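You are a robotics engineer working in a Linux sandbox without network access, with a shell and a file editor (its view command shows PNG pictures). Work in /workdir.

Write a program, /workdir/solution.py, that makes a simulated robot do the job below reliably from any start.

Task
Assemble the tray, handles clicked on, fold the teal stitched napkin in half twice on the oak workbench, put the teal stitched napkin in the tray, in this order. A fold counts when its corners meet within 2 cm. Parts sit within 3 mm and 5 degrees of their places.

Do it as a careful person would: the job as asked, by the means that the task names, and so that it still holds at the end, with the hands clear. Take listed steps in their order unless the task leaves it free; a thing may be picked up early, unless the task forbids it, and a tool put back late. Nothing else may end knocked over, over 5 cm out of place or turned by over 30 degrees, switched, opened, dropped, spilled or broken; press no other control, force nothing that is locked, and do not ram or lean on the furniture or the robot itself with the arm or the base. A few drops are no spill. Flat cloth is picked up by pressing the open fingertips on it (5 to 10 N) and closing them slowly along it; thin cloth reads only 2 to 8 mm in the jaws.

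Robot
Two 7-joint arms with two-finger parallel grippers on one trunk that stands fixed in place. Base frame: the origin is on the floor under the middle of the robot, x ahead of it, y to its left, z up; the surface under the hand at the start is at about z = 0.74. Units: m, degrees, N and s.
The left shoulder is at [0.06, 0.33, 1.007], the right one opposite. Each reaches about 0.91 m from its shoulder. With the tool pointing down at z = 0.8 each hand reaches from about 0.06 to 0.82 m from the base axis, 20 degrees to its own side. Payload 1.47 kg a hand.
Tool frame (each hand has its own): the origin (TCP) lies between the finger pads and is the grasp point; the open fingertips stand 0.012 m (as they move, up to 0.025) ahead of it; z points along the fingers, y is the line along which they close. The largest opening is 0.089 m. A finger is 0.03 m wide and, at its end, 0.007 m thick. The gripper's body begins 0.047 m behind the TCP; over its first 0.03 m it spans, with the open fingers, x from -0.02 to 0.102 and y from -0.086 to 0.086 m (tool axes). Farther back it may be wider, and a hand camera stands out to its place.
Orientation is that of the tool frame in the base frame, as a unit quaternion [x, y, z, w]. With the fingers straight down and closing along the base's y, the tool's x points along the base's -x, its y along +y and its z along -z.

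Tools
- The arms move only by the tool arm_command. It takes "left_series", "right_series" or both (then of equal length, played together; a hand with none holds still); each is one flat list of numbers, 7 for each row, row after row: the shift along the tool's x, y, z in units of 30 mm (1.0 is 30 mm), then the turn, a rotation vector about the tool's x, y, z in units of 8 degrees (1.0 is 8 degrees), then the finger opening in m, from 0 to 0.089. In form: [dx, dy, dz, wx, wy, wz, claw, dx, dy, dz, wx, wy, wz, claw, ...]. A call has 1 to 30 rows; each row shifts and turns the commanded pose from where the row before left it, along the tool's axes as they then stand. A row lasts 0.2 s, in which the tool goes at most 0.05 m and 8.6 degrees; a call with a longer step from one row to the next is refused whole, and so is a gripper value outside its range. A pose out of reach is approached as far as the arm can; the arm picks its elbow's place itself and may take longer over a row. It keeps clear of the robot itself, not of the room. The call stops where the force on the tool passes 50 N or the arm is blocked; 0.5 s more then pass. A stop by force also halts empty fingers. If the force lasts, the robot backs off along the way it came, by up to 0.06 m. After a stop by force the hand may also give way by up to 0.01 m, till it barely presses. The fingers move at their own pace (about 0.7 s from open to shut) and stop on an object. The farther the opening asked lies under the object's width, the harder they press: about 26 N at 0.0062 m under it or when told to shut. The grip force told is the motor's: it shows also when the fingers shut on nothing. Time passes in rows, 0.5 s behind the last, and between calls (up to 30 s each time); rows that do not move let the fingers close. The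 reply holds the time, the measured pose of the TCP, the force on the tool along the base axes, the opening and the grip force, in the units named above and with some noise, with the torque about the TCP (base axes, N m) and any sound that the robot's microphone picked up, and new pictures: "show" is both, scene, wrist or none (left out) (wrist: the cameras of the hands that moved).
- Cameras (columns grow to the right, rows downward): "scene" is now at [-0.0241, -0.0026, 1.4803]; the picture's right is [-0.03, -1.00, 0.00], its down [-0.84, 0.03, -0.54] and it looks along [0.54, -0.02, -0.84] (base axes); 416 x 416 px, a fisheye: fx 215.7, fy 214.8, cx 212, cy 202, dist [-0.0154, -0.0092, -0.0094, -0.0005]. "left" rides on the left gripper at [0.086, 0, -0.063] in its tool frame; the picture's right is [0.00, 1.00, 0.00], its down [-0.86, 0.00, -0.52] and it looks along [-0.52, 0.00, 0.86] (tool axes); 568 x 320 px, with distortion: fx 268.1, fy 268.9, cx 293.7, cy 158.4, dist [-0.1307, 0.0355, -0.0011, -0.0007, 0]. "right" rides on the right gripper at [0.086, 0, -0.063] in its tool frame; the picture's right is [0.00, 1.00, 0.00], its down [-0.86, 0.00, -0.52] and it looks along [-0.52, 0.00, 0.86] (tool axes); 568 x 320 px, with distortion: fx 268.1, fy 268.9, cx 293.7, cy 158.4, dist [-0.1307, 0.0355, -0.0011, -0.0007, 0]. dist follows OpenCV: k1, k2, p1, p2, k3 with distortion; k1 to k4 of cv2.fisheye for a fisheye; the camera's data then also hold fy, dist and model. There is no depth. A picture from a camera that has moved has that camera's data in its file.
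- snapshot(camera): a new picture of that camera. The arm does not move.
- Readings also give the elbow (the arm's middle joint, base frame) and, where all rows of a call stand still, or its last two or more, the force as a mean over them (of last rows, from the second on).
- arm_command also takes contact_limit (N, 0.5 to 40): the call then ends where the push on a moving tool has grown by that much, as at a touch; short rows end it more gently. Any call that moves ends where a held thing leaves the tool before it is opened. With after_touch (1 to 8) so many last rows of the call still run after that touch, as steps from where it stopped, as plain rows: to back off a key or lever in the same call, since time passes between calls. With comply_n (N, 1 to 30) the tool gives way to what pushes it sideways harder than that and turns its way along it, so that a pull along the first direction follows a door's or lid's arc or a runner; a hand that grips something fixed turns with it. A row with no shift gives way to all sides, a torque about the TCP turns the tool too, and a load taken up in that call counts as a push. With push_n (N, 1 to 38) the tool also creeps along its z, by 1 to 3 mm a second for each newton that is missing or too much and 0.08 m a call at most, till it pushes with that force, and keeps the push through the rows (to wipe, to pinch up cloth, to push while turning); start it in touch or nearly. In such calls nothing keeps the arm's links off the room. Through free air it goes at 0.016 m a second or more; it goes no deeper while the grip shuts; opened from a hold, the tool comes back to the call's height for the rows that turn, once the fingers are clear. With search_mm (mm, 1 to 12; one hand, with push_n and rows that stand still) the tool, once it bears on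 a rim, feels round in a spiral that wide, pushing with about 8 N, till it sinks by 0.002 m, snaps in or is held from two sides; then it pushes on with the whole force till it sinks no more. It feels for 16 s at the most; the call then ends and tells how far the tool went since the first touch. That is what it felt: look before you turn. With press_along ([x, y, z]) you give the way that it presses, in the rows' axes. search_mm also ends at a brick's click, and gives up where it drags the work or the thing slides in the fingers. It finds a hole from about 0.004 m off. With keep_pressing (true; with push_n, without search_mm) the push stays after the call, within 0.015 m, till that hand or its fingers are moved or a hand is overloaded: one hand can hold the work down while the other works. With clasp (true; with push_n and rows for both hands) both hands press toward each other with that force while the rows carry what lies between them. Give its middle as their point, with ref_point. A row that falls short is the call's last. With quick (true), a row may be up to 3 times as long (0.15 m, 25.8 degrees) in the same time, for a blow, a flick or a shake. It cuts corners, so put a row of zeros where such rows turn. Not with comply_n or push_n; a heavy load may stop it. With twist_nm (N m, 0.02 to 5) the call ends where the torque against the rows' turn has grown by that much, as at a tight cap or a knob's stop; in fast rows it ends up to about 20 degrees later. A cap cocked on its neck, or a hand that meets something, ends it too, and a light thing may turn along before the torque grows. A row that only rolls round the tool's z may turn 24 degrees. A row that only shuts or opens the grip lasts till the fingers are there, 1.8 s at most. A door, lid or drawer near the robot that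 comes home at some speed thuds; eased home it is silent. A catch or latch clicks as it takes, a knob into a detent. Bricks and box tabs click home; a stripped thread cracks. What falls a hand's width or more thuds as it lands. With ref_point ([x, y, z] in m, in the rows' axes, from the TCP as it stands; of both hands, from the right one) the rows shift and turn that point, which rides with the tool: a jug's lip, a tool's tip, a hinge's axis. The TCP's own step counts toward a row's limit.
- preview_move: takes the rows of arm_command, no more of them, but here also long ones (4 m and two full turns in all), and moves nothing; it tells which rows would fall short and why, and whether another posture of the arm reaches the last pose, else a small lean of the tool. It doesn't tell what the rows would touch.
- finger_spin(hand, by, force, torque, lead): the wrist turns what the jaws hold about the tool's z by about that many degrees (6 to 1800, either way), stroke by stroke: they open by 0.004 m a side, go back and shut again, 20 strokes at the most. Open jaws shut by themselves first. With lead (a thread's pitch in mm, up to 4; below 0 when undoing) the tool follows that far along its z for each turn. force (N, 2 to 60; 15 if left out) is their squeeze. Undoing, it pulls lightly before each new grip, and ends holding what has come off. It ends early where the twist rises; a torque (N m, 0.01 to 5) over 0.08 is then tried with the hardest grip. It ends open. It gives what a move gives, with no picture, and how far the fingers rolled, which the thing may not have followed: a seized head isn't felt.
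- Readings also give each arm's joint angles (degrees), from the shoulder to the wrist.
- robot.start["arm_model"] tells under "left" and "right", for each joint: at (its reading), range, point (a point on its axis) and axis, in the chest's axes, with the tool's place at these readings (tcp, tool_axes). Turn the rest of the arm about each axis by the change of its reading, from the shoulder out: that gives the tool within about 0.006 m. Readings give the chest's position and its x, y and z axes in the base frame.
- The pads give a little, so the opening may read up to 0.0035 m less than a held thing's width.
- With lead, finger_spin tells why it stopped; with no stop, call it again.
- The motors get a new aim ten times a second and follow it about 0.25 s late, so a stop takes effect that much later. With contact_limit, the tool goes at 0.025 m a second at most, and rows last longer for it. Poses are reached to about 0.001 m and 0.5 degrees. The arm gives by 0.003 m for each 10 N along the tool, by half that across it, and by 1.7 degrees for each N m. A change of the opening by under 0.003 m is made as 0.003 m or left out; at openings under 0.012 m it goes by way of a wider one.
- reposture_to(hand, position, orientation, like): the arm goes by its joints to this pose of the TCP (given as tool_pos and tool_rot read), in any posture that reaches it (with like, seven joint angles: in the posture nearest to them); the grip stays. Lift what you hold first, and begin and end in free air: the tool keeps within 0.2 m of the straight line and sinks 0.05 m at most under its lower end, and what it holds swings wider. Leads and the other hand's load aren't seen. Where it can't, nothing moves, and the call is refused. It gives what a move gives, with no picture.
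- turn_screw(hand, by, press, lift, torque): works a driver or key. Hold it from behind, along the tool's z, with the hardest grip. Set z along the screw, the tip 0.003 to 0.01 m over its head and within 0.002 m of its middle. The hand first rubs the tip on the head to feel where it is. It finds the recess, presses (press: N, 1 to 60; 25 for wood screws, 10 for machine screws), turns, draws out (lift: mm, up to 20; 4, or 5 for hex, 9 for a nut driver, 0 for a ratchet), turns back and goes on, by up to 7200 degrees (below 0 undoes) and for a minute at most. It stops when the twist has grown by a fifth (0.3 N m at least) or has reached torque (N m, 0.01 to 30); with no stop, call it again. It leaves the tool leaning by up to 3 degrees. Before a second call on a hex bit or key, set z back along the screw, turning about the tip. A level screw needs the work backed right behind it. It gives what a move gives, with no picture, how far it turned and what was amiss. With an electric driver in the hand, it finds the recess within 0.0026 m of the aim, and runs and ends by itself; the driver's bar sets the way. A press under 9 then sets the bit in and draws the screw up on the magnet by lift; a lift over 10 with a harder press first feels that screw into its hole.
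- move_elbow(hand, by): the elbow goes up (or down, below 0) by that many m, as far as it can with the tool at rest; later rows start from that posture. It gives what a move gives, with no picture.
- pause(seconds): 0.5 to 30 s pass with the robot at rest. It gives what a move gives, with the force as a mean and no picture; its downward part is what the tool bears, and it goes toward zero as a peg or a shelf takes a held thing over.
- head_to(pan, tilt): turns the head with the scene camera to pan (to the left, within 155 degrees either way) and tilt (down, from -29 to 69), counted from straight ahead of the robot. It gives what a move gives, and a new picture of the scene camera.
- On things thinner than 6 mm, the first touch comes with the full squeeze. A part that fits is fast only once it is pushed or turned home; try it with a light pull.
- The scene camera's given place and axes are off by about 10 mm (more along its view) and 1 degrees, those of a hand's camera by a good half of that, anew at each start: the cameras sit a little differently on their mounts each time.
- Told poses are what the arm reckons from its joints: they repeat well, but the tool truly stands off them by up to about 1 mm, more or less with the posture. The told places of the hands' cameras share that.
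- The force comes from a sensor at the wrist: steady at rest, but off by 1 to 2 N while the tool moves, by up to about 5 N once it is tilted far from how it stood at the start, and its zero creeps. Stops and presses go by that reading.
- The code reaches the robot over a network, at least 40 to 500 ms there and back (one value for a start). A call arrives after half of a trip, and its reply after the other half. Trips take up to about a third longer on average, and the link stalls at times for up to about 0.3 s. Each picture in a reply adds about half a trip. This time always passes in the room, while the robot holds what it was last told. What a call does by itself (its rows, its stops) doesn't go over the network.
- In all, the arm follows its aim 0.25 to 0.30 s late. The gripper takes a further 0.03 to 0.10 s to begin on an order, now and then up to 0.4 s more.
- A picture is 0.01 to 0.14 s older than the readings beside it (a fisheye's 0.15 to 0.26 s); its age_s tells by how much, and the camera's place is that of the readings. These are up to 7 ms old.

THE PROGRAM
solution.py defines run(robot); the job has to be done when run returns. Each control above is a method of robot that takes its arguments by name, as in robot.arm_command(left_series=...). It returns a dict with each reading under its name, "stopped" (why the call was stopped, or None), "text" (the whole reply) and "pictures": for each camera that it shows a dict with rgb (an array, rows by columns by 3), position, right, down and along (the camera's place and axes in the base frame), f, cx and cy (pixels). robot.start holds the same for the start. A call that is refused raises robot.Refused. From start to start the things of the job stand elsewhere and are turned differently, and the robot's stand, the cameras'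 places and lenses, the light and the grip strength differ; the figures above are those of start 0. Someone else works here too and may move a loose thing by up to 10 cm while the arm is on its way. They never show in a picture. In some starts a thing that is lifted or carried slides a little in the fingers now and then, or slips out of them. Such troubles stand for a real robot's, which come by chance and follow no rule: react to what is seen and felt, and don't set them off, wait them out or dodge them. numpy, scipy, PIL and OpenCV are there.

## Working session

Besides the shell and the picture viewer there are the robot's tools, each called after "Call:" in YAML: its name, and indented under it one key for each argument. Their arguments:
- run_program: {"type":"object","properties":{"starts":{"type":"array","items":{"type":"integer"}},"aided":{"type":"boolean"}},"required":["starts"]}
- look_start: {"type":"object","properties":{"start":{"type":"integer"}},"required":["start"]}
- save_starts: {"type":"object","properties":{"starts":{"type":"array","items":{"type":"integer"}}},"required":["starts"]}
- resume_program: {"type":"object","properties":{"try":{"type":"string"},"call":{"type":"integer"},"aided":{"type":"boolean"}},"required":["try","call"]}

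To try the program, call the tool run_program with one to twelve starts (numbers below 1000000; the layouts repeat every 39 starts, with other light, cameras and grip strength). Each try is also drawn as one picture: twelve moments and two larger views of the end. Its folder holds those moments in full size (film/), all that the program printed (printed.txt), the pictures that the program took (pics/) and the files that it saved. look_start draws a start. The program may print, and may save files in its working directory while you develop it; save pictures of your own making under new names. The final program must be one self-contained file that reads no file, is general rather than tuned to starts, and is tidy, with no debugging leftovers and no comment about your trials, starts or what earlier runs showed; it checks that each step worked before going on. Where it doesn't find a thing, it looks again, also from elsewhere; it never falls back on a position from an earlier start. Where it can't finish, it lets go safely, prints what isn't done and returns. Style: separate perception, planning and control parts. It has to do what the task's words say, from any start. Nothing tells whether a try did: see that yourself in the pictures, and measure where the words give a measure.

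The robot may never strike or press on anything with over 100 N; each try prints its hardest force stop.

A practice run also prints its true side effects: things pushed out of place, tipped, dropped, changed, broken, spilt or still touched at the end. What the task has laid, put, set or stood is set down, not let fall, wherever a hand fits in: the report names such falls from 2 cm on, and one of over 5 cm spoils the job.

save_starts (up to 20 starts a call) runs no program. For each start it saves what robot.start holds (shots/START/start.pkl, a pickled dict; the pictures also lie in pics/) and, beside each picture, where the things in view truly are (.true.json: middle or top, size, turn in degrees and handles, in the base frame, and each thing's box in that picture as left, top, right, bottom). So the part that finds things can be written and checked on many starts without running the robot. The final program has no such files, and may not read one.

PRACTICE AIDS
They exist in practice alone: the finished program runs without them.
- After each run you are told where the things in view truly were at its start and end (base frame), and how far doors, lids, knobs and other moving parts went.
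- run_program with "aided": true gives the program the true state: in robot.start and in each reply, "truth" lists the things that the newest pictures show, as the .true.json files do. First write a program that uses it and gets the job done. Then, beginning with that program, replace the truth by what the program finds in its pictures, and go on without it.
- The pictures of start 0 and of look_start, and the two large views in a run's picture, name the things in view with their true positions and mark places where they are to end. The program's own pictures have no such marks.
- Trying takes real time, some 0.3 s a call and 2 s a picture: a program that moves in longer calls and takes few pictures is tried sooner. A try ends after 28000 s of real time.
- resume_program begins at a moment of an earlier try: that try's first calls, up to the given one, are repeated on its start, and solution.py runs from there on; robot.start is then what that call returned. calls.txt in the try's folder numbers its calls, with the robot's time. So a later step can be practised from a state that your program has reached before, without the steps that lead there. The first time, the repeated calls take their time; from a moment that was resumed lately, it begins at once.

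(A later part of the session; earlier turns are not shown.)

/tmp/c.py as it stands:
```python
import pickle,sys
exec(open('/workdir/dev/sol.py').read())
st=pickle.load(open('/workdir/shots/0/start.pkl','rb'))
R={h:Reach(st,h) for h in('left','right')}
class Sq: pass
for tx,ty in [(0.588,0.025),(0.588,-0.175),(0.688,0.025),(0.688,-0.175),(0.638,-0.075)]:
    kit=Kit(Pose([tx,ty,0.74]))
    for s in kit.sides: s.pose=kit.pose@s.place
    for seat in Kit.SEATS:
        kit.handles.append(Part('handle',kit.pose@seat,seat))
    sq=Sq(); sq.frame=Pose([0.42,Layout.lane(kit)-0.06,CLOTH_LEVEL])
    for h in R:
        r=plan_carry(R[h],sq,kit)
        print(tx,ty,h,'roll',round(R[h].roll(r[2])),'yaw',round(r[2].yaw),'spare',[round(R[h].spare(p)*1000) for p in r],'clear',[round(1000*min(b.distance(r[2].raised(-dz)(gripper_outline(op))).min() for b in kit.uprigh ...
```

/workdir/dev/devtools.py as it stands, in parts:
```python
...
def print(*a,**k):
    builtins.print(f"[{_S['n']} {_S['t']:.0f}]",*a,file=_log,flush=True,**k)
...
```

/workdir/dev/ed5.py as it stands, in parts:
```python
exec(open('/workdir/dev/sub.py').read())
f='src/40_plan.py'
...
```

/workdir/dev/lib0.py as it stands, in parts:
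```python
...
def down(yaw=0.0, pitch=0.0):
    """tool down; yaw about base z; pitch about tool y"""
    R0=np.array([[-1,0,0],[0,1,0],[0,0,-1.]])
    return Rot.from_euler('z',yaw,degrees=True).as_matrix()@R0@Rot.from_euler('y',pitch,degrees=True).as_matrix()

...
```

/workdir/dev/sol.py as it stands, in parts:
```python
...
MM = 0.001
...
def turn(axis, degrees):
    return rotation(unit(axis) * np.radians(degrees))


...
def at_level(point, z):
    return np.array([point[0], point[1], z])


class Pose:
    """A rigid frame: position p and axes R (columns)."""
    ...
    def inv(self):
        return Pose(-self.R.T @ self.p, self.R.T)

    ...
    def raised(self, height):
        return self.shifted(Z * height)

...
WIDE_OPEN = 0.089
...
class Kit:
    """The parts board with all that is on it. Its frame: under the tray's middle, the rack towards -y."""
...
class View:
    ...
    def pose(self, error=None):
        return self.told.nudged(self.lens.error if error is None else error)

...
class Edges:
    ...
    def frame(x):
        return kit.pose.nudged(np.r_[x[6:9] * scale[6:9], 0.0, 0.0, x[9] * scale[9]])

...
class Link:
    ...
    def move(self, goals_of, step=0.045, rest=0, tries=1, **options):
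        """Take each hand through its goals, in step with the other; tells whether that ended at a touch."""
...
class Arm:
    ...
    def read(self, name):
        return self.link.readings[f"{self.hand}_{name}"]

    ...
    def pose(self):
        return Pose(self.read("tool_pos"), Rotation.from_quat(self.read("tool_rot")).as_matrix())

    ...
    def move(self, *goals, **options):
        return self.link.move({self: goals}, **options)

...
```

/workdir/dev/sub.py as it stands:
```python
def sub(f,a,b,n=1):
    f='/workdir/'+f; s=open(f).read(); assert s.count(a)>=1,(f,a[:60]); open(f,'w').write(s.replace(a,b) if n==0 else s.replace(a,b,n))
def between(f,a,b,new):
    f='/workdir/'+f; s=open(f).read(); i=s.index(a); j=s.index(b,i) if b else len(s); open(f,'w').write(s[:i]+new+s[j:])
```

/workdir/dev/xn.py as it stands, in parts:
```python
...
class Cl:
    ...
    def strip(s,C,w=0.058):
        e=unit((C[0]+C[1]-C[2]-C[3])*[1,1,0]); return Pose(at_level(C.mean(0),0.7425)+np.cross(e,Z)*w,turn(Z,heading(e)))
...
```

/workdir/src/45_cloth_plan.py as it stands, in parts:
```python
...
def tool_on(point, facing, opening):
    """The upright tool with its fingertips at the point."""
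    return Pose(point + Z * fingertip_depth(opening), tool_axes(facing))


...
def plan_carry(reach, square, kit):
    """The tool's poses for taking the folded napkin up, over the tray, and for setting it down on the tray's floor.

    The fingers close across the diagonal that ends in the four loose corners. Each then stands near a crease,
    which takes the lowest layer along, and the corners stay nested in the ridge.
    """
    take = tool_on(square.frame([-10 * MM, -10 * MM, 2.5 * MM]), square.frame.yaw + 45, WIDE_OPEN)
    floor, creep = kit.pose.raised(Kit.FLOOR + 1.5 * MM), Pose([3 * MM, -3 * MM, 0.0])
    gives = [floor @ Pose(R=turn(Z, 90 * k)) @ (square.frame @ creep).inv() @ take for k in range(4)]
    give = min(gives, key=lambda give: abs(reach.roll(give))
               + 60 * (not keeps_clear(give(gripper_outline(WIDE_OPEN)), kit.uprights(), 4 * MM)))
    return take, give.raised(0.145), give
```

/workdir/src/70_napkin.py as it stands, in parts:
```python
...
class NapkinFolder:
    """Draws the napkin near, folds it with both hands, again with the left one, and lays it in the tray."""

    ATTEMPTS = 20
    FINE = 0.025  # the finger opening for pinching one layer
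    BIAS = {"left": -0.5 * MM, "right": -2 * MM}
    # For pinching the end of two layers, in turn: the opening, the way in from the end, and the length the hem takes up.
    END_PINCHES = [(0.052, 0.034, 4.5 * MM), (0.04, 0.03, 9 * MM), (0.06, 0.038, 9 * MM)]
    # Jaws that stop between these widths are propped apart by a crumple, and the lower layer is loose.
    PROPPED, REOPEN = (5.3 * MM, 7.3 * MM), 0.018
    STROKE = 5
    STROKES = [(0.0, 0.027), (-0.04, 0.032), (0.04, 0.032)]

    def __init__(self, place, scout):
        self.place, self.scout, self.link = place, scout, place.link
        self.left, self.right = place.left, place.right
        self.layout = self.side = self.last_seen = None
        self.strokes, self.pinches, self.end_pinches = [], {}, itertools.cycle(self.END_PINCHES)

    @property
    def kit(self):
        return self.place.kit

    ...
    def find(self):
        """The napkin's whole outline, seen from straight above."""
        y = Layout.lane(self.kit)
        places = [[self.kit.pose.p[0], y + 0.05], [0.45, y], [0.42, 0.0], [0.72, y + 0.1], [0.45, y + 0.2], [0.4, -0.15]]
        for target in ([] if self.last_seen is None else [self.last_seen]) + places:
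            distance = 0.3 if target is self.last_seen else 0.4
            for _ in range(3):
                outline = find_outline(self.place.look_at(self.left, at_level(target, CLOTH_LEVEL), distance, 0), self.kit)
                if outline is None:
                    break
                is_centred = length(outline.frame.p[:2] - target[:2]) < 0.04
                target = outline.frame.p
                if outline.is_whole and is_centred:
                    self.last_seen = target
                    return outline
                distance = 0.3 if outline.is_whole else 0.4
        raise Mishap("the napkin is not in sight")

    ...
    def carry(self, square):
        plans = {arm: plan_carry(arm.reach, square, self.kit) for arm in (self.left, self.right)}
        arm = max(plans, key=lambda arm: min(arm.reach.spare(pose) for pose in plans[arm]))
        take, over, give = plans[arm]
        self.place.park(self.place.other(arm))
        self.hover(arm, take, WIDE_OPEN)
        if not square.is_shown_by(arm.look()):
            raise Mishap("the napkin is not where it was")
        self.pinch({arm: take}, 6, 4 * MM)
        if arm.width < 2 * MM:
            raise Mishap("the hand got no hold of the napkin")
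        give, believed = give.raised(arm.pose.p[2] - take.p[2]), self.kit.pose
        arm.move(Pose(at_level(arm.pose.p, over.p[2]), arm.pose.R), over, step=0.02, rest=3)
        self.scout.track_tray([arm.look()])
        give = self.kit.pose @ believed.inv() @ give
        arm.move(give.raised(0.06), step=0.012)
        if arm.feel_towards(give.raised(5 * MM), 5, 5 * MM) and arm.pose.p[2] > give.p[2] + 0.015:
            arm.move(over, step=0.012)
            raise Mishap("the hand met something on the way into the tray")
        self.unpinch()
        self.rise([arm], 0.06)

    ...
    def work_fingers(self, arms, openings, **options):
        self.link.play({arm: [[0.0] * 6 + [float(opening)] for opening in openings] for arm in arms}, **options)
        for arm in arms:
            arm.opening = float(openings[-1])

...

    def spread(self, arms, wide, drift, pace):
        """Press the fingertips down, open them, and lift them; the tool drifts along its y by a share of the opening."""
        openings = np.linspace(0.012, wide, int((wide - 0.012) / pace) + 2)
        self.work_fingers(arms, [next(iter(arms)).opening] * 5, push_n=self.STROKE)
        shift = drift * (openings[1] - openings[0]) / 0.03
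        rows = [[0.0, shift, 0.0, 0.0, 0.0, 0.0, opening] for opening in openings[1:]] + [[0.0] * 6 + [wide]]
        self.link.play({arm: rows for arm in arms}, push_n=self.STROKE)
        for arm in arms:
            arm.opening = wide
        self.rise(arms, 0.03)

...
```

View /workdir/dev/v.png

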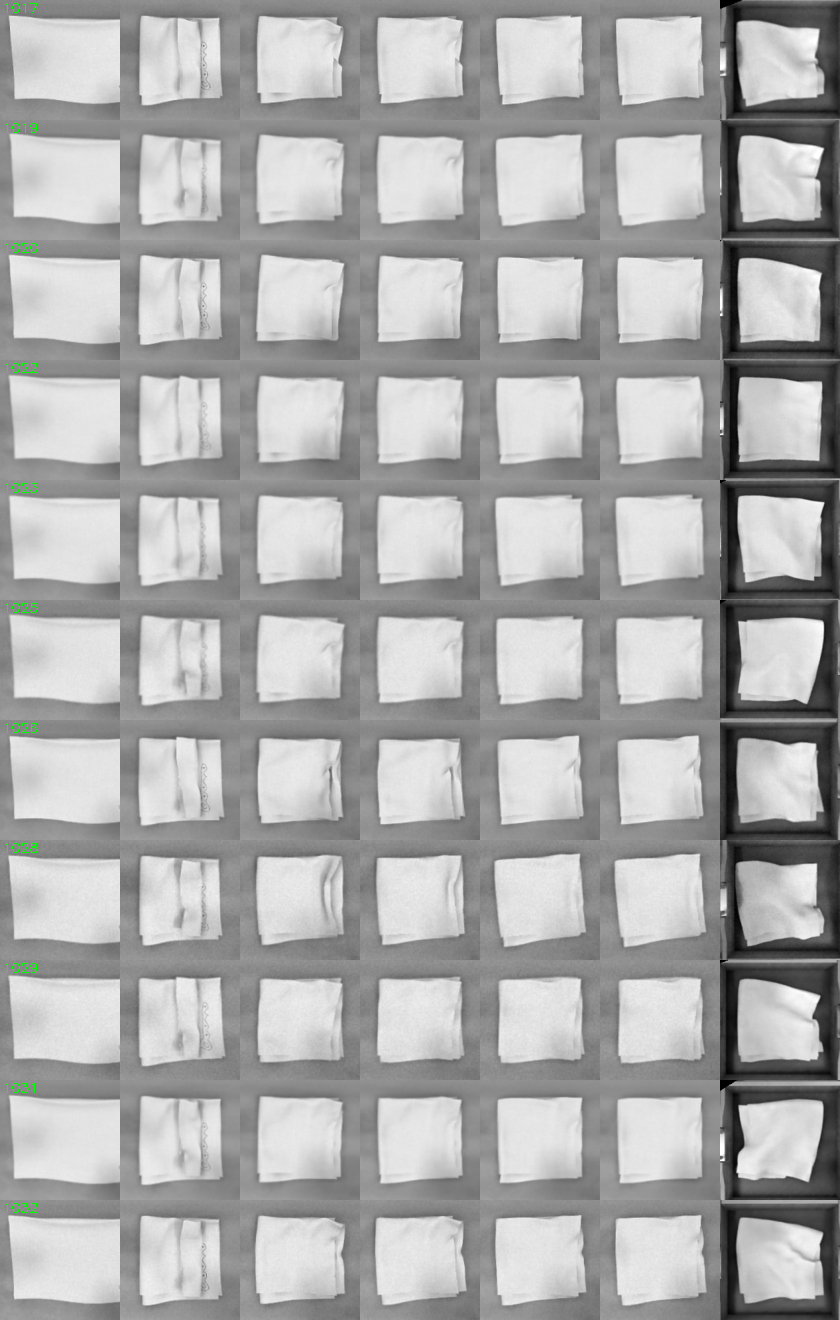

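```bash
cd /workdir; cat > dev/st.py <<'E'
import glob,re,ast,sys
import numpy as np
SL={'069':9.5,'070':6.5,'071':5.5}
rows=[]
for f in sorted(glob.glob('runs/0[67]?_start*/log.txt')):
    n=f[5:8]
    if n<'064': continue
    L=open(f).read().split('\n')
    r2=[i for i,l in enumerate(L) if 'RESULT2' in l]
    if not r2: continue
    i=r2[0]; C=np.array(ast.literal_eval(re.search(r'\[\[.*\]\]',L[i]).group(0))); B=int(L[i].split('RESULT2')[1].split()[0])
    O=[]
    for k,l in enumerate(L):
        m=re.search(r'\] O \[(-?\d+), (-?\d+)\] (\S+) \[(\d+), (\d+)\]',l)
        if m: O.append((k,*map(float,m.groups())))
    P=[(k,l.split('PINCH')[1].strip()) for k,l in enumerate(L[:i]) if 'PINCH' in l]
    last=P[-1][0]; after=[o for o in O if o[0]>last and o[5]<170][:5]; before=[o for o in O if o[0]<last and o[5]>200][-1]
    nre=sum('stayed behind' in l for l in L[:i])
    ws=[p for k,p in P if k>before[0]]
    rows.append((SL.get(n,4.5),(C[0,1]+C[1,1])/2,f"{n} {f[14:18]} s{SL.get(n,4.5)} r{nre} B{B} top{C[0,1]},{C[1,1]} x{C[0,0]},{C[1,0]} bot{C[2,0]},{C[2,1]} L{before[5]:.0f} W{[int(o[5]) for o in after]} y{[int(o[2]+o[5]/2-before[2]) for o in after]} {' '.join(ws)}".replace(', ',',')))
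for r in sorted(rows): print(r[2])
E
python3 dev/st.py
```

```text
068 1033 s4.5 r1 B17 top-8,-14 x-7,-8 bot2,-2 L251 W[124,140,134,137,137] y[15,18,10,-13,-12] w6.4 w2.8 2.3/0.00
068 1021 s4.5 r0 B15 top-1,-13 x-8,-3 bot2,-2 L256 W[127,135,135,135,135] y[22,14,6,6,6] w4.3 3.2/0.01
065 1030 s4.5 r1 B13 top-3,-10 x-6,-7 bot0,-1 L246 W[122,133,132,144,137] y[14,-2,-5,-32,-33] w2.9 2.6/0.00
068 1030 s4.5 r0 B18 top1,-14 x0,4 bot3,-2 L256 W[124,135,135,135,136] y[19,13,3,-4,-4] w3.8 3.2/0.04
072 1032 s4.5 r0 B17 top0,-13 x-1,4 bot3,-2 L256 W[124,135,136,134,134] y[22,15,3,-5,-5] w4.8 2.4/0.00
066 1004 s4.5 r0 B12 top-1,-9 x-1,2 bot3,-2 L256 W[125,134,133,132,132] y[19,0,0,-7,-7] w4.8 2.4/0.00
066 1030 s4.5 r0 B12 top-1,-9 x-3,-1 bot3,-3 L254 W[125,133,132,135,135] y[18,12,10,3,3] w4.8 3.2/0.00
064 1012 s4.5 r0 B11 top-1,-8 x-2,-2 bot4,-4 L255 W[126,130,130,131,132] y[22,18,12,5,6] w6.7 w3.5 2.9/0.14
065 1004 s4.5 r0 B16 top0,-9 x2,6 bot4,-3 L255 W[125,132,132,132,132] y[20,16,11,6,6] w2.4 2.4/0.05
067 1007 s4.5 r0 B12 top0,-9 x1,1 bot3,-2 L257 W[124,134,132,133,133] y[19,-4,-5,-12,-12] w3.9 2.3/0.00
072 1019 s4.5 r0 B15 top0,-9 x3,5 bot3,-3 L256 W[124,131,132,132,132] y[20,13,9,4,4] w4.3 2.4/0.14
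072 1023 s4.5 r0 B13 top0,-9 x-4,0 bot4,-3 L254 W[127,130,130,132,132] y[21,17,18,12,12] w3.9 2.3/0.03
065 1001 s4.5 r0 B11 top-1,-7 x5,3 bot3,-2 L254 W[124,129,130,131,131] y[20,15,11,10,10] w5.3 2.4/0.00
067 1030 s4.5 r0 B13 top1,-9 x-1,2 bot3,-3 L253 W[126,134,133,133,133] y[21,10,4,-4,-3] w3.8 3.2/0.07
068 1009 s4.5 r1 B13 top1,-9 x-6,2 bot2,-2 L254 W[125,135,134,134,134] y[12,-1,-6,-12,-12] w6.0 w2.4 2.4/0.00
072 1028 s4.5 r0 B13 top0,-8 x-1,3 bot3,-2 L255 W[125,132,132,132,132] y[20,1,0,-5,-4] w4.8 2.4/0.00
064 1015 s4.5 r0 B14 top1,-8 x3,6 bot3,-3 L255 W[124,129,130,131,131] y[20,17,12,9,9] w4.4 2.3/0.00
064 1018 s4.5 r0 B12 top1,-8 x-4,1 bot4,-3 L254 W[125,131,131,132,133] y[21,17,13,6,5] w4.0 2.4/0.00
065 1007 s4.5 r0 B11 top1,-8 x-2,-1 bot4,-3 L255 W[126,133,132,132,132] y[20,8,4,-2,-2] w2.8 2.3/0.00
066 1007 s4.5 r0 B10 top1,-8 x-3,-4 bot3,-3 L255 W[125,133,133,134,133] y[21,14,10,4,3] w4.8 2.3/0.00
066 1021 s4.5 r0 B16 top4,-11 x-5,-2 bot3,-2 L255 W[125,136,135,136,136] y[20,16,8,2,2] w4.3 2.4/0.00
068 1001 s4.5 r0 B13 top1,-8 x-1,3 bot4,-3 L254 W[125,132,132,132,132] y[21,18,14,10,9] w4.6 2.4/0.00
068 1007 s4.5 r0 B11 top1,-8 x1,-2 bot4,-3 L256 W[124,131,132,133,133] y[20,13,9,0,1] w4.4 3.2/0.00
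065 1014 s4.5 r0 B9 top1,-7 x-3,-1 bot2,-2 L254 W[125,131,131,131,131] y[19,14,14,7,7] w4.8 2.4/0.00
072 1017 s4.5 r0 B9 top1,-7 x-4,-1 bot2,-1 L255 W[125,130,130,130,130] y[21,15,12,5,4] w5.3 2.4/0.00
064 1027 s4.5 r1 B7 top1,-6 x-3,-2 bot2,-2 L253 W[125,128,128,133,133] y[8,1,-2,-7,-7] w4.7 2.5/0.08
065 1005 s4.5 r0 B9 top1,-6 x-3,-2 bot3,-3 L253 W[126,131,131,132,132] y[23,16,13,8,7] w4.0 2.3/0.00
064 1030 s4.5 r0 B13 top2,-6 x-7,-5 bot2,-3 L254 W[126,132,131,135,137] y[21,15,11,8,9] w6.1 w4.8 3.2/0.00
065 1002 s4.5 r0 B9 top2,-6 x-4,-2 bot2,-2 L254 W[126,134,131,131,132] y[21,10,4,0,0] w6.4 w2.9 2.3/0.00
065 1010 s4.5 r1 B8 top1,-5 x-4,-3 bot1,-3 L255 W[127,132,131,129,130] y[11,5,4,0,0] w2.4 2.4/0.00
072 1025 s4.5 r0 B10 top2,-6 x-5,-2 bot2,-2 L254 W[125,131,130,132,132] y[20,17,13,6,6] w4.8 2.3/0.00
064 1000 s4.5 r0 B11 top3,-6 x-3,-4 bot4,-4 L255 W[126,132,132,133,133] y[21,17,12,4,4] w4.1 2.4/0.03
064 1033 s4.5 r0 B12 top4,-7 x-3,-1 bot4,-4 L254 W[125,132,132,132,133] y[20,19,16,13,13] w4.4 2.3/0.00
067 1008 s4.5 r0 B9 top3,-6 x-2,-1 bot3,-3 L254 W[125,130,131,130,130] y[20,16,12,6,6] w4.7 2.5/0.01
066 1033 s4.5 r1 B7 top1,-3 x-5,-6 bot0,-1 L254 W[127,131,130,132,133] y[13,9,7,7,7] w3.2 2.8/0.00
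068 1013 s4.5 r0 B9 top3,-5 x-2,-2 bot3,-3 L255 W[126,131,131,132,132] y[21,16,14,11,11] w5.2 2.4/0.00
067 1021 s4.5 r0 B10 top4,-5 x2,4 bot2,-4 L256 W[127,128,128,127,128] y[22,18,11,7,8] w4.0 3.2/0.05
072 1022 s4.5 r0 B8 top2,-3 x-3,-5 bot2,-2 L255 W[126,131,131,132,131] y[22,16,13,9,8] w5.2 3.0/0.01
064 1021 s4.5 r0 B21 top-4,4 x-3,-9 bot-10,4 L261 W[130,129,130,131,132] y[26,22,19,13,14] w2.9 2.4/0.00
068 1008 s4.5 r0 B13 top6,-6 x-6,-4 bot3,-2 L256 W[126,134,133,133,133] y[21,14,9,2,1] w4.4 2.5/0.02
072 1020 s4.5 r0 B11 top3,-3 x-3,-2 bot2,-2 L255 W[126,128,129,129,130] y[21,17,12,4,6] w6.5 w4.9 2.3/0.01
065 1008 s4.5 r0 B11 top6,-5 x-2,-1 bot3,-2 L254 W[125,130,129,130,130] y[22,16,17,11,12] w4.4 2.5/0.01
068 1004 s4.5 r0 B10 top6,-5 x-1,1 bot2,-3 L256 W[126,129,129,129,130] y[22,17,14,4,5] w4.8 3.2/0.07
064 1009 s4.5 r0 B13 top7,-5 x1,5 bot4,-4 L253 W[127,129,130,127,127] y[22,13,14,6,6] w4.0 3.2/0.00
065 1011 s4.5 r0 B11 top5,-3 x4,2 bot3,-3 L256 W[126,128,129,129,129] y[22,17,17,10,10] w3.1 2.9/0.14
072 1031 s4.5 r0 B10 top6,-4 x-3,-1 bot3,-3 L254 W[125,127,127,128,128] y[22,17,13,3,3] w2.7 2.4/0.01
065 1006 s4.5 r0 B9 top5,-2 x-4,-3 bot2,-1 L254 W[126,129,129,131,131] y[22,17,12,8,8] w5.1 2.5/0.00
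066 1001 s4.5 r0 B12 top7,-2 x-3,4 bot3,-4 L253 W[129,127,126,126,126] y[25,21,16,14,15] w6.3 w2.8 2.4/0.00
066 1013 s4.5 r0 B19 top7,-1 x-15,-11 bot2,-3 L254 W[129,135,135,134,134] y[25,17,15,11,11] w5.2 2.4/0.00
072 1026 s4.5 r0 B12 top8,-2 x2,1 bot3,-4 L253 W[128,128,129,126,126] y[24,7,5,-2,-2] w6.8 w2.4 2.4/0.00
064 1024 s4.5 r0 B12 top7,0 x-2,-4 bot2,-2 L254 W[126,128,128,129,129] y[22,18,13,9,9] w6.6 w4.9 2.4/0.00
066 1008 s4.5 r0 B18 top11,4 x-8,-6 bot2,-3 L253 W[130,128,129,129,129] y[23,25,20,16,16] w6.8 w2.9 2.5/0.00
065 1013 s4.5 r0 B16 top11,5 x-4,-7 bot3,-3 L255 W[130,129,131,130,128] y[26,21,20,16,14] w5.2 2.4/0.00
064 1003 s4.5 r1 B11 top9,10 x5,-4 bot1,0 L249 W[125,127,127,125,125] y[14,10,4,-2,-2] w7.6 7.6/0.08
072 1029 s4.5 r0 B20 top15,4 x-7,-5 bot3,-3 L255 W[130,130,132,131,130] y[27,21,14,8,8] w6.8 w4.4 2.4/0.00
071 1030 s5.5 r1 B13 top-2,-11 x2,1 bot2,-2 L248 W[121,134,132,132,132] y[14,-3,-8,-16,-16] w3.2 2.9/0.00
071 1004 s5.5 r0 B16 top0,-12 x-12,-9 bot3,-3 L255 W[126,139,138,140,141] y[22,13,7,3,4] w4.4 2.4/0.01
071 1007 s5.5 r0 B11 top-3,-8 x5,2 bot2,-2 L256 W[125,130,130,131,131] y[21,16,14,9,9] w4.8 2.3/0.00
071 1009 s5.5 r0 B11 top-1,-7 x3,3 bot3,-3 L256 W[125,131,131,131,131] y[19,14,10,3,3] w4.3 2.4/0.00
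071 1003 s5.5 r0 B12 top2,-6 x5,5 bot4,-3 L255 W[126,129,129,129,128] y[22,15,8,5,5] w3.5 3.2/0.13
071 1013 s5.5 r1 B14 top4,-6 x-8,1 bot0,-3 L244 W[127,124,131,134,134] y[14,-14,-16,-34,-34] w6.4 w6.0 w2.4 2.4/0.00
071 1021 s5.5 r0 B7 top3,-3 x0,-1 bot-1,0 L256 W[124,130,129,131,131] y[22,20,14,5,5] w4.8 2.4/0.05
071 1027 s5.5 r1 B21 top10,-8 x-4,1 bot7,-7 L253 W[128,131,131,132,130] y[19,14,8,6,5] w5.8 w3.2 3.2/0.00
071 1033 s5.5 r0 B12 top6,0 x-4,-4 bot3,-3 L254 W[129,129,129,130,130] y[25,23,18,15,15] w6.4 w2.8 2.3/0.00
071 1012 s5.5 r0 B12 top8,1 x-3,-3 bot2,-2 L255 W[128,128,128,129,129] y[23,20,15,12,12] w6.4 w4.5 2.9/0.09
071 1001 s5.5 r0 B14 top11,5 x2,2 bot3,-2 L255 W[129,128,128,128,128] y[25,-1,-8,-12,-12] w4.6 3.2/0.10
071 1008 s5.5 r0 B25 top17,4 x-12,-8 bot2,-3 L254 W[131,131,132,131,131] y[27,14,8,2,3] w6.8 w2.9 2.5/0.00
070 1007 s6.5 r0 B11 top-2,-8 x2,0 bot3,-3 L255 W[125,131,131,132,132] y[21,14,12,5,5] w5.3 2.3/0.00
070 1003 s6.5 r0 B15 top1,-9 x3,6 bot3,-3 L254 W[129,131,131,130,132] y[25,19,13,2,3] w4.3 3.2/0.00
070 1012 s6.5 r0 B12 top0,-8 x2,4 bot2,-2 L255 W[125,131,131,132,132] y[20,15,12,6,6] w4.5 2.4/0.06
070 1033 s6.5 r1 B13 top-2,-5 x0,10 bot1,-2 L252 W[129,122,124,127,126] y[20,-16,-17,-45,-44] w6.4 w6.0 w6.4 w6.4 3.9/0.00
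070 1004 s6.5 r0 B12 top3,-8 x1,4 bot2,-3 L257 W[125,131,130,131,131] y[21,18,14,8,9] w4.8 2.4/0.13
070 1008 s6.5 r0 B9 top2,-6 x-4,-3 bot3,-2 L254 W[126,130,131,130,131] y[22,16,15,10,10] w4.4 2.5/0.02
070 1030 s6.5 r0 B10 top3,-6 x-3,1 bot2,-2 L256 W[126,129,130,130,131] y[21,14,11,7,7] w4.5 2.9/0.11
070 1027 s6.5 r1 B17 top8,-7 x-3,4 bot4,-4 L253 W[127,132,132,129,129] y[20,14,14,8,8] w4.3 2.9/0.00
070 1001 s6.5 r0 B11 top5,1 x-3,-6 bot3,-3 L254 W[129,128,129,129,130] y[23,19,13,10,11] w4.9 2.4/0.00
070 1021 s6.5 r0 B13 top9,0 x3,6 bot2,-3 L253 W[127,128,128,128,128] y[24,27,24,23,23] w4.8 2.4/0.00
070 1013 s6.5 r0 B14 top11,4 x2,-2 bot2,-3 L257 W[131,128,129,127,127] y[24,-1,-8,-13,-13] w6.8 w3.6 2.4/0.00
070 1009 s6.5 r0 B27 top24,8 x-7,-3 bot2,-2 L255 W[132,132,133,132,132] y[22,19,12,6,6] w6.7 w7.2 w6.7 w6.5 6.5/0.09
069 1004 s9.5 r0 B9 top3,-6 x4,2 bot2,-3 L255 W[125,130,129,133,132] y[20,16,12,2,3] w4.4 2.4/0.11
069 1001 s9.5 r0 B10 top3,-4 x3,4 bot3,-3 L255 W[129,129,128,130,129] y[24,23,21,19,18] w5.3 2.4/0.05
069 1030 s9.5 r0 B15 top8,-3 x-4,1 bot4,-3 L256 W[127,129,129,128,128] y[21,16,14,7,7] w3.5 3.2/0.07
069 1027 s9.5 r0 B16 top10,-2 x-2,-1 bot3,-3 L252 W[129,130,130,130,129] y[24,11,11,5,5] w4.3 2.5/0.14
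069 1003 s9.5 r0 B16 top11,-1 x1,2 bot3,-4 L255 W[129,130,131,128,128] y[24,26,22,22,22] w2.4 2.4/0.14
069 1033 s9.5 r0 B16 top11,2 x-4,-4 bot2,-2 L256 W[129,128,129,127,127] y[24,27,20,19,19] w4.4 2.3/0.03
069 1021 s9.5 r0 B17 top12,2 x0,2 bot4,-4 L254 W[130,130,131,130,130] y[25,26,20,19,19] w4.0 2.4/0.00
069 1012 s9.5 r0 B16 top11,5 x-4,0 bot2,-2 L253 W[129,128,129,128,129] y[25,0,-6,-13,-12] w5.1 2.4/0.00
069 1008 s9.5 r0 B17 top13,4 x-3,-2 bot3,-3 L253 W[129,129,131,129,129] y[25,27,21,20,19] w4.7 2.5/0.00
069 1013 s9.5 r0 B17 top12,5 x-6,-4 bot3,-2 L254 W[132,130,132,128,129] y[27,1,-2,-9,-8] w6.8 w2.8 2.4/0.00
069 1007 s9.5 r0 B17 top13,5 x-1,-1 bot4,-3 L255 W[131,130,131,130,130] y[26,-2,-4,-11,-11] w3.9 3.2/0.00
069 1009 s9.5 r0 B21 top16,7 x-8,-4 bot2,-2 L254 W[131,130,132,130,131] y[28,1,0,-6,-5] w6.0 w2.9 2.4/0.00
```

```bash
cd /workdir; python3 - <<'E'
exec(open('dev/sub.py').read())
between('src/45_cloth_plan.py','    The fingers close across the diagonal','    give = min(','''    The pinch gathers it into a ridge along its second crease, close to the four loose corners so that they keep together.
    The far end droops, and is trailed out on the way down.
    """
    take = tool_on(square.frame([-36 * MM, -5 * MM, 2.5 * MM]), square.frame.yaw, WIDE_OPEN)
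    floor = kit.pose.raised(Kit.FLOOR + 1.5 * MM)
    gives = [floor @ Pose(R=turn(Z, 90 * k)) @ square.frame.inv() @ take for k in range(4)]
''')
sub('src/45_cloth_plan.py','return take, give.raised(0.145), give','return take, (give @ Pose(-8 * MM * X)).raised(0.145), give')
sub('src/70_napkin.py','''        give = self.kit.pose @ believed.inv() @ give
        arm.move(give.raised(0.06), step=0.012)
''','''        over, give = (self.kit.pose @ believed.inv() @ pose for pose in (over, give))
        arm.move(Pose(at_level(over.p, give.p[2] + 0.06), give.R), step=0.012)
''')
sub('src/70_napkin.py','END_PINCHES = [(0.052, 0.034, 4.5 * MM), (0.04, 0.03, 9 * MM), (0.06, 0.038, 9 * MM)]','END_PINCHES = [(0.052, 0.034, 5.5 * MM), (0.04, 0.03, 11 * MM), (0.06, 0.038, 9 * MM)]')
sub('src/70_napkin.py','''    # Jaws that stop between these widths are propped apart by a crumple, and the lower layer is loose.
    PROPPED, REOPEN = (5.3 * MM, 7.3 * MM), 0.018
''','''    # Jaws that stop between these widths are propped apart by a crumple, and the lower layer is loose.
    # They are opened a little and shut again, which draws some more cloth in.
    PROPPED, REOPEN, DRAWN_IN = (5.3 * MM, 7.3 * MM), 0.018, 3.5 * MM
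''')
sub('src/70_napkin.py','''        for _ in range(3):
            if self.PROPPED[0] < arm.width < self.PROPPED[1]:
                self.work_fingers([arm], [*np.arange(0.012, self.REOPEN, 4 * MM), *np.arange(self.REOPEN, 0.011, -3 * MM), 0.0, 0.0, 0.0], push_n=10)
        hold''','''        if self.clear_crumple(arm):
            slack -= self.DRAWN_IN
        hold''')
sub('src/70_napkin.py','''    def spread(self, arms''','''    def clear_crumple(self, arm):
        """Work the fingers while a crumple props them apart; tells whether that was needed."""
        openings = [*np.arange(0.012, self.REOPEN, 4 * MM), *np.arange(self.REOPEN, 0.011, -3 * MM), 0.0, 0.0, 0.0]
        count = 0
        while count < 3 and self.PROPPED[0] < arm.width < self.PROPPED[1]:
            self.work_fingers([arm], openings, push_n=10)
            count += 1
        return count > 0

    def spread(self, arms''')
E
dev/build.sh; python3 /tmp/c.py; dev/lg.sh 072_start1016 20 130 170 | grep -v "^\S* *\S* *\. " | cut -c1-200 | head -70
```

```text
0.588 0.025 left roll 32 yaw 0 spare [380, 126, 143] clear [np.float64(5.5), np.float64(7.5)] [-36.  -5.  30.]
0.588 0.025 right roll -35 yaw 0 spare [92, 105, 121] clear [np.float64(5.5), np.float64(7.5)] [-36.  -5.  30.]
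0.588 -0.175 left roll 46 yaw 0 spare [271, 2, 16] clear [np.float64(5.5), np.float64(7.5)] [-36.  -5.  30.]
0.588 -0.175 right roll -17 yaw 0 spare [253, 191, 210] clear [np.float64(5.5), np.float64(7.5)] [-36.  -5.  30.]
0.688 0.025 left roll 28 yaw 0 spare [380, 43, 56] clear [np.float64(5.5), np.float64(7.5)] [-36.  -5.  30.]
0.688 0.025 right roll -31 yaw 0 spare [92, 24, 37] clear [np.float64(5.5), np.float64(7.5)] [-36.  -5.  30.]
0.688 -0.175 left roll 41 yaw 0 spare [271, -68, -57] clear [np.float64(5.5), np.float64(7.5)] [-36.  -5.  30.]
0.688 -0.175 right roll -14 yaw 0 spare [253, 99, 114] clear [np.float64(5.5), np.float64(7.5)] [-36.  -5.  30.]
0.638 -0.075 left roll 37 yaw 0 spare [334, 31, 45] clear [np.float64(5.5), np.float64(7.5)] [-36.  -5.  30.]
0.638 -0.075 right roll -25 yaw 0 spare [176, 112, 127] clear [np.float64(5.5), np.float64(7.5)] [-36.  -5.  30.]
[24 52] < find_handle [718.1,-430.1,751.8] yaw -144.1 tilt 98.0 err [-1.5,0.5,-0.8] true yaw 35.0 tilt 97 (1.4s)
[28 57] < find_handle [538.8,-459.7,750.8] yaw 84.3 tilt 97.6 err [-1.4,0.4,-1.6] true yaw 84.0 tilt 97 (1.5s)
[28 57] < survey None (12.9s)
[32 62] < fit_standing_side share 1.00 [636.9,-315.5,746.1] yaw 0.1 tilt 0.0 err [-1.1,0.5,0.1] true yaw 0.0 tilt 0 (0.1s)
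[32 62] < is_home False plain side [-190.8,82.9,-4.0] yaw -90.0 tilt 0.0 (0.0s)
[32 62] < plan_fitting plain side tip [0.0,0.0,12.2] lean 0 tilt 0 spare 33 roll -1 73 goal [719.6,-124.7,786.8] (0.2s)
[34 66] .{'contact_limit': 6} r[636.7,-316.5,782.8] F[0.3,-0.2,-0.2] w25.6 J[-33,42,40,100,-34,50,23] 
[36 69] Mishap: a plain side slipped out of the fingers.
[40 72] < fit_standing_side share 0.27 [642.7,-263.8,734.5] yaw 16.3 tilt 5.5 err [-2.8,24.7,-2.6] true yaw 0.0 tilt 70 (1.7s)
[46 81] < fit_tray share 0.98 d [-0.2,-0.4,-0.0] 0.12 err [-1.6,-0.1,0.0] true yaw -90.0 tilt 0 (0.1s)
[52 88] < find_side score 0.87 [642.4,-306.6,747.5] yaw 179.8 tilt 56.4 err [-1.5,-3.5,2.9] true yaw 0.0 tilt 70 (0.7s)
[58 94] < find_side score 0.87 [642.6,-307.0,748.3] yaw -179.8 tilt 59.4 err [-1.3,-3.4,2.9] true yaw 0.0 tilt 70 (0.7s)
[58 94] < is_home False plain side [-181.9,77.1,-1.8] yaw 90.0 tilt 59.4 (0.0s)
[58 94] < plan_fitting None (0.0s)
[58 94] < plan_loose_grasp None (6.2s)
[62 104] < fit_standing_side share 0.79 [636.5,-265.1,746.0] yaw 0.0 tilt 0.0 err [-1.5,1.9,0.0] true yaw 0.0 tilt 9 (1.3s)
[62 104] < plan_fitting None (0.1s)
[62 104] < stand_aside False notched side (0.2s)
[62 104] < plan_push [590.1,-311.5,784.3] [ 0.  0. -1.] [42.3,15.4,0.0] (1.3s)
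[65 113] .{'contact_limit': 3} r[590.2,-311.8,784.1] F[0.6,-0.1,0.1] w0.0 J[-9,27,11,114,-8,40,-13] 
[66 117] .{'contact_limit': 3} r[632.5,-295.6,784.7] F[0.6,0.1,0.3] w0.0 J[-6,34,11,103,-8,44,-11] 
[71 122] < fit_tray share 0.99 d [0.4,0.1,0.1] 0.12 err [-1.3,-0.1,0.2] true yaw -90.0 tilt 0 (0.1s)
[77 129] < find_side score 1.00 [641.8,-306.7,748.9] yaw 179.8 tilt 57.8 err [-1.9,-3.4,3.9] true yaw 0.0 tilt 70 (0.7s)
[83 135] < find_side score 0.97 [641.6,-306.8,750.4] yaw -179.9 tilt 68.7 err [-2.5,-1.9,2.6] true yaw 0.0 tilt 70 (0.7s)
[83 135] < is_home False plain side [-181.7,78.5,0.1] yaw 90.0 tilt 68.7 (0.0s)
[83 135] < plan_fitting None (0.0s)
[83 135] < plan_loose_grasp None (7.8s)
[87 147] < fit_standing_side share 0.77 [636.9,-265.3,746.2] yaw 0.1 tilt 0.0 err [-1.1,1.7,0.2] true yaw 0.0 tilt 9 (2.6s)
[87 147] < plan_fitting notched side tip [0.0,0.0,21.2] lean 0 tilt 0 spare 143 roll -6 -6 goal [636.9,-265.3,791.9] (0.1s)
[89 154] .{'contact_limit': 6} r[637.2,-265.1,791.9] F[0.8,-0.1,-0.2] w25.6 J[-13,36,22,100,-18,47,18] 
[90 155] < plan_spot [410.0,-60.0,740.2] (0.0s)
[92 161] .{'contact_limit': 3} r[411.2,-59.5,785.7] F[0.8,0.0,-0.2] w6.0 J[3,16,34,134,-16,33,50] stopped in row 16 (right hand): the force on the tool changed by as much
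[94 164] < stand_aside True notched side (0.1s)
[98 168] < fit_tray share 1.00 d [-0.4,0.4,-0.0] 0.13 err [-1.7,-0.6,0.2] true yaw -90.0 tilt 0 (0.2s)
[104 175] < find_side score 1.05 [641.5,-306.4,749.7] yaw -180.0 tilt 80.8 err [-2.5,-0.6,-1.6] true yaw 0.0 tilt 70 (0.5s)
[110 181] < find_side score 1.07 [641.5,-306.5,750.9] yaw 179.9 tilt 83.5 err [-2.5,-0.6,-1.1] true yaw 0.0 tilt 70 (0.7s)
[110 181] < is_home False plain side [-181.9,78.3,0.6] yaw 89.8 tilt 83.5 (0.0s)
[110 181] < plan_fitting None (0.0s)
[110 181] < plan_loose_grasp True w 34.0 op 54.0 tip [-0.1,-5.1,16.5] z [-0.02 -0.99 -0.1 ] roll -4 (0.8s)
[112 186] .{'contact_limit': 6} r[641.8,-289.8,772.8] F[0.5,0.2,-0.1] w53.6 J[-23,41,32,99,-27,48,21] 
[113 188] < plan_spot [410.0,-285.0,740.2] (0.0s)
[118 202] .{'contact_limit': 6} l[340.3,-257.9,827.3] F[0.5,0.6,0.0] w25.6 J[20,44,49,117,26,-9,-158] 
[120 204] Mishap: the left hand missed a plain side.
[122 211] < plan_spot [410.0,-285.0,740.2] (0.0s)
[124 216] .{'contact_limit': 3} r[409.4,-297.3,773.2] F[0.4,0.3,0.4] w33.5 J[-80,22,66,149,31,34,-42] stopped in row 15 (right hand): the force on the tool changed by as 
```

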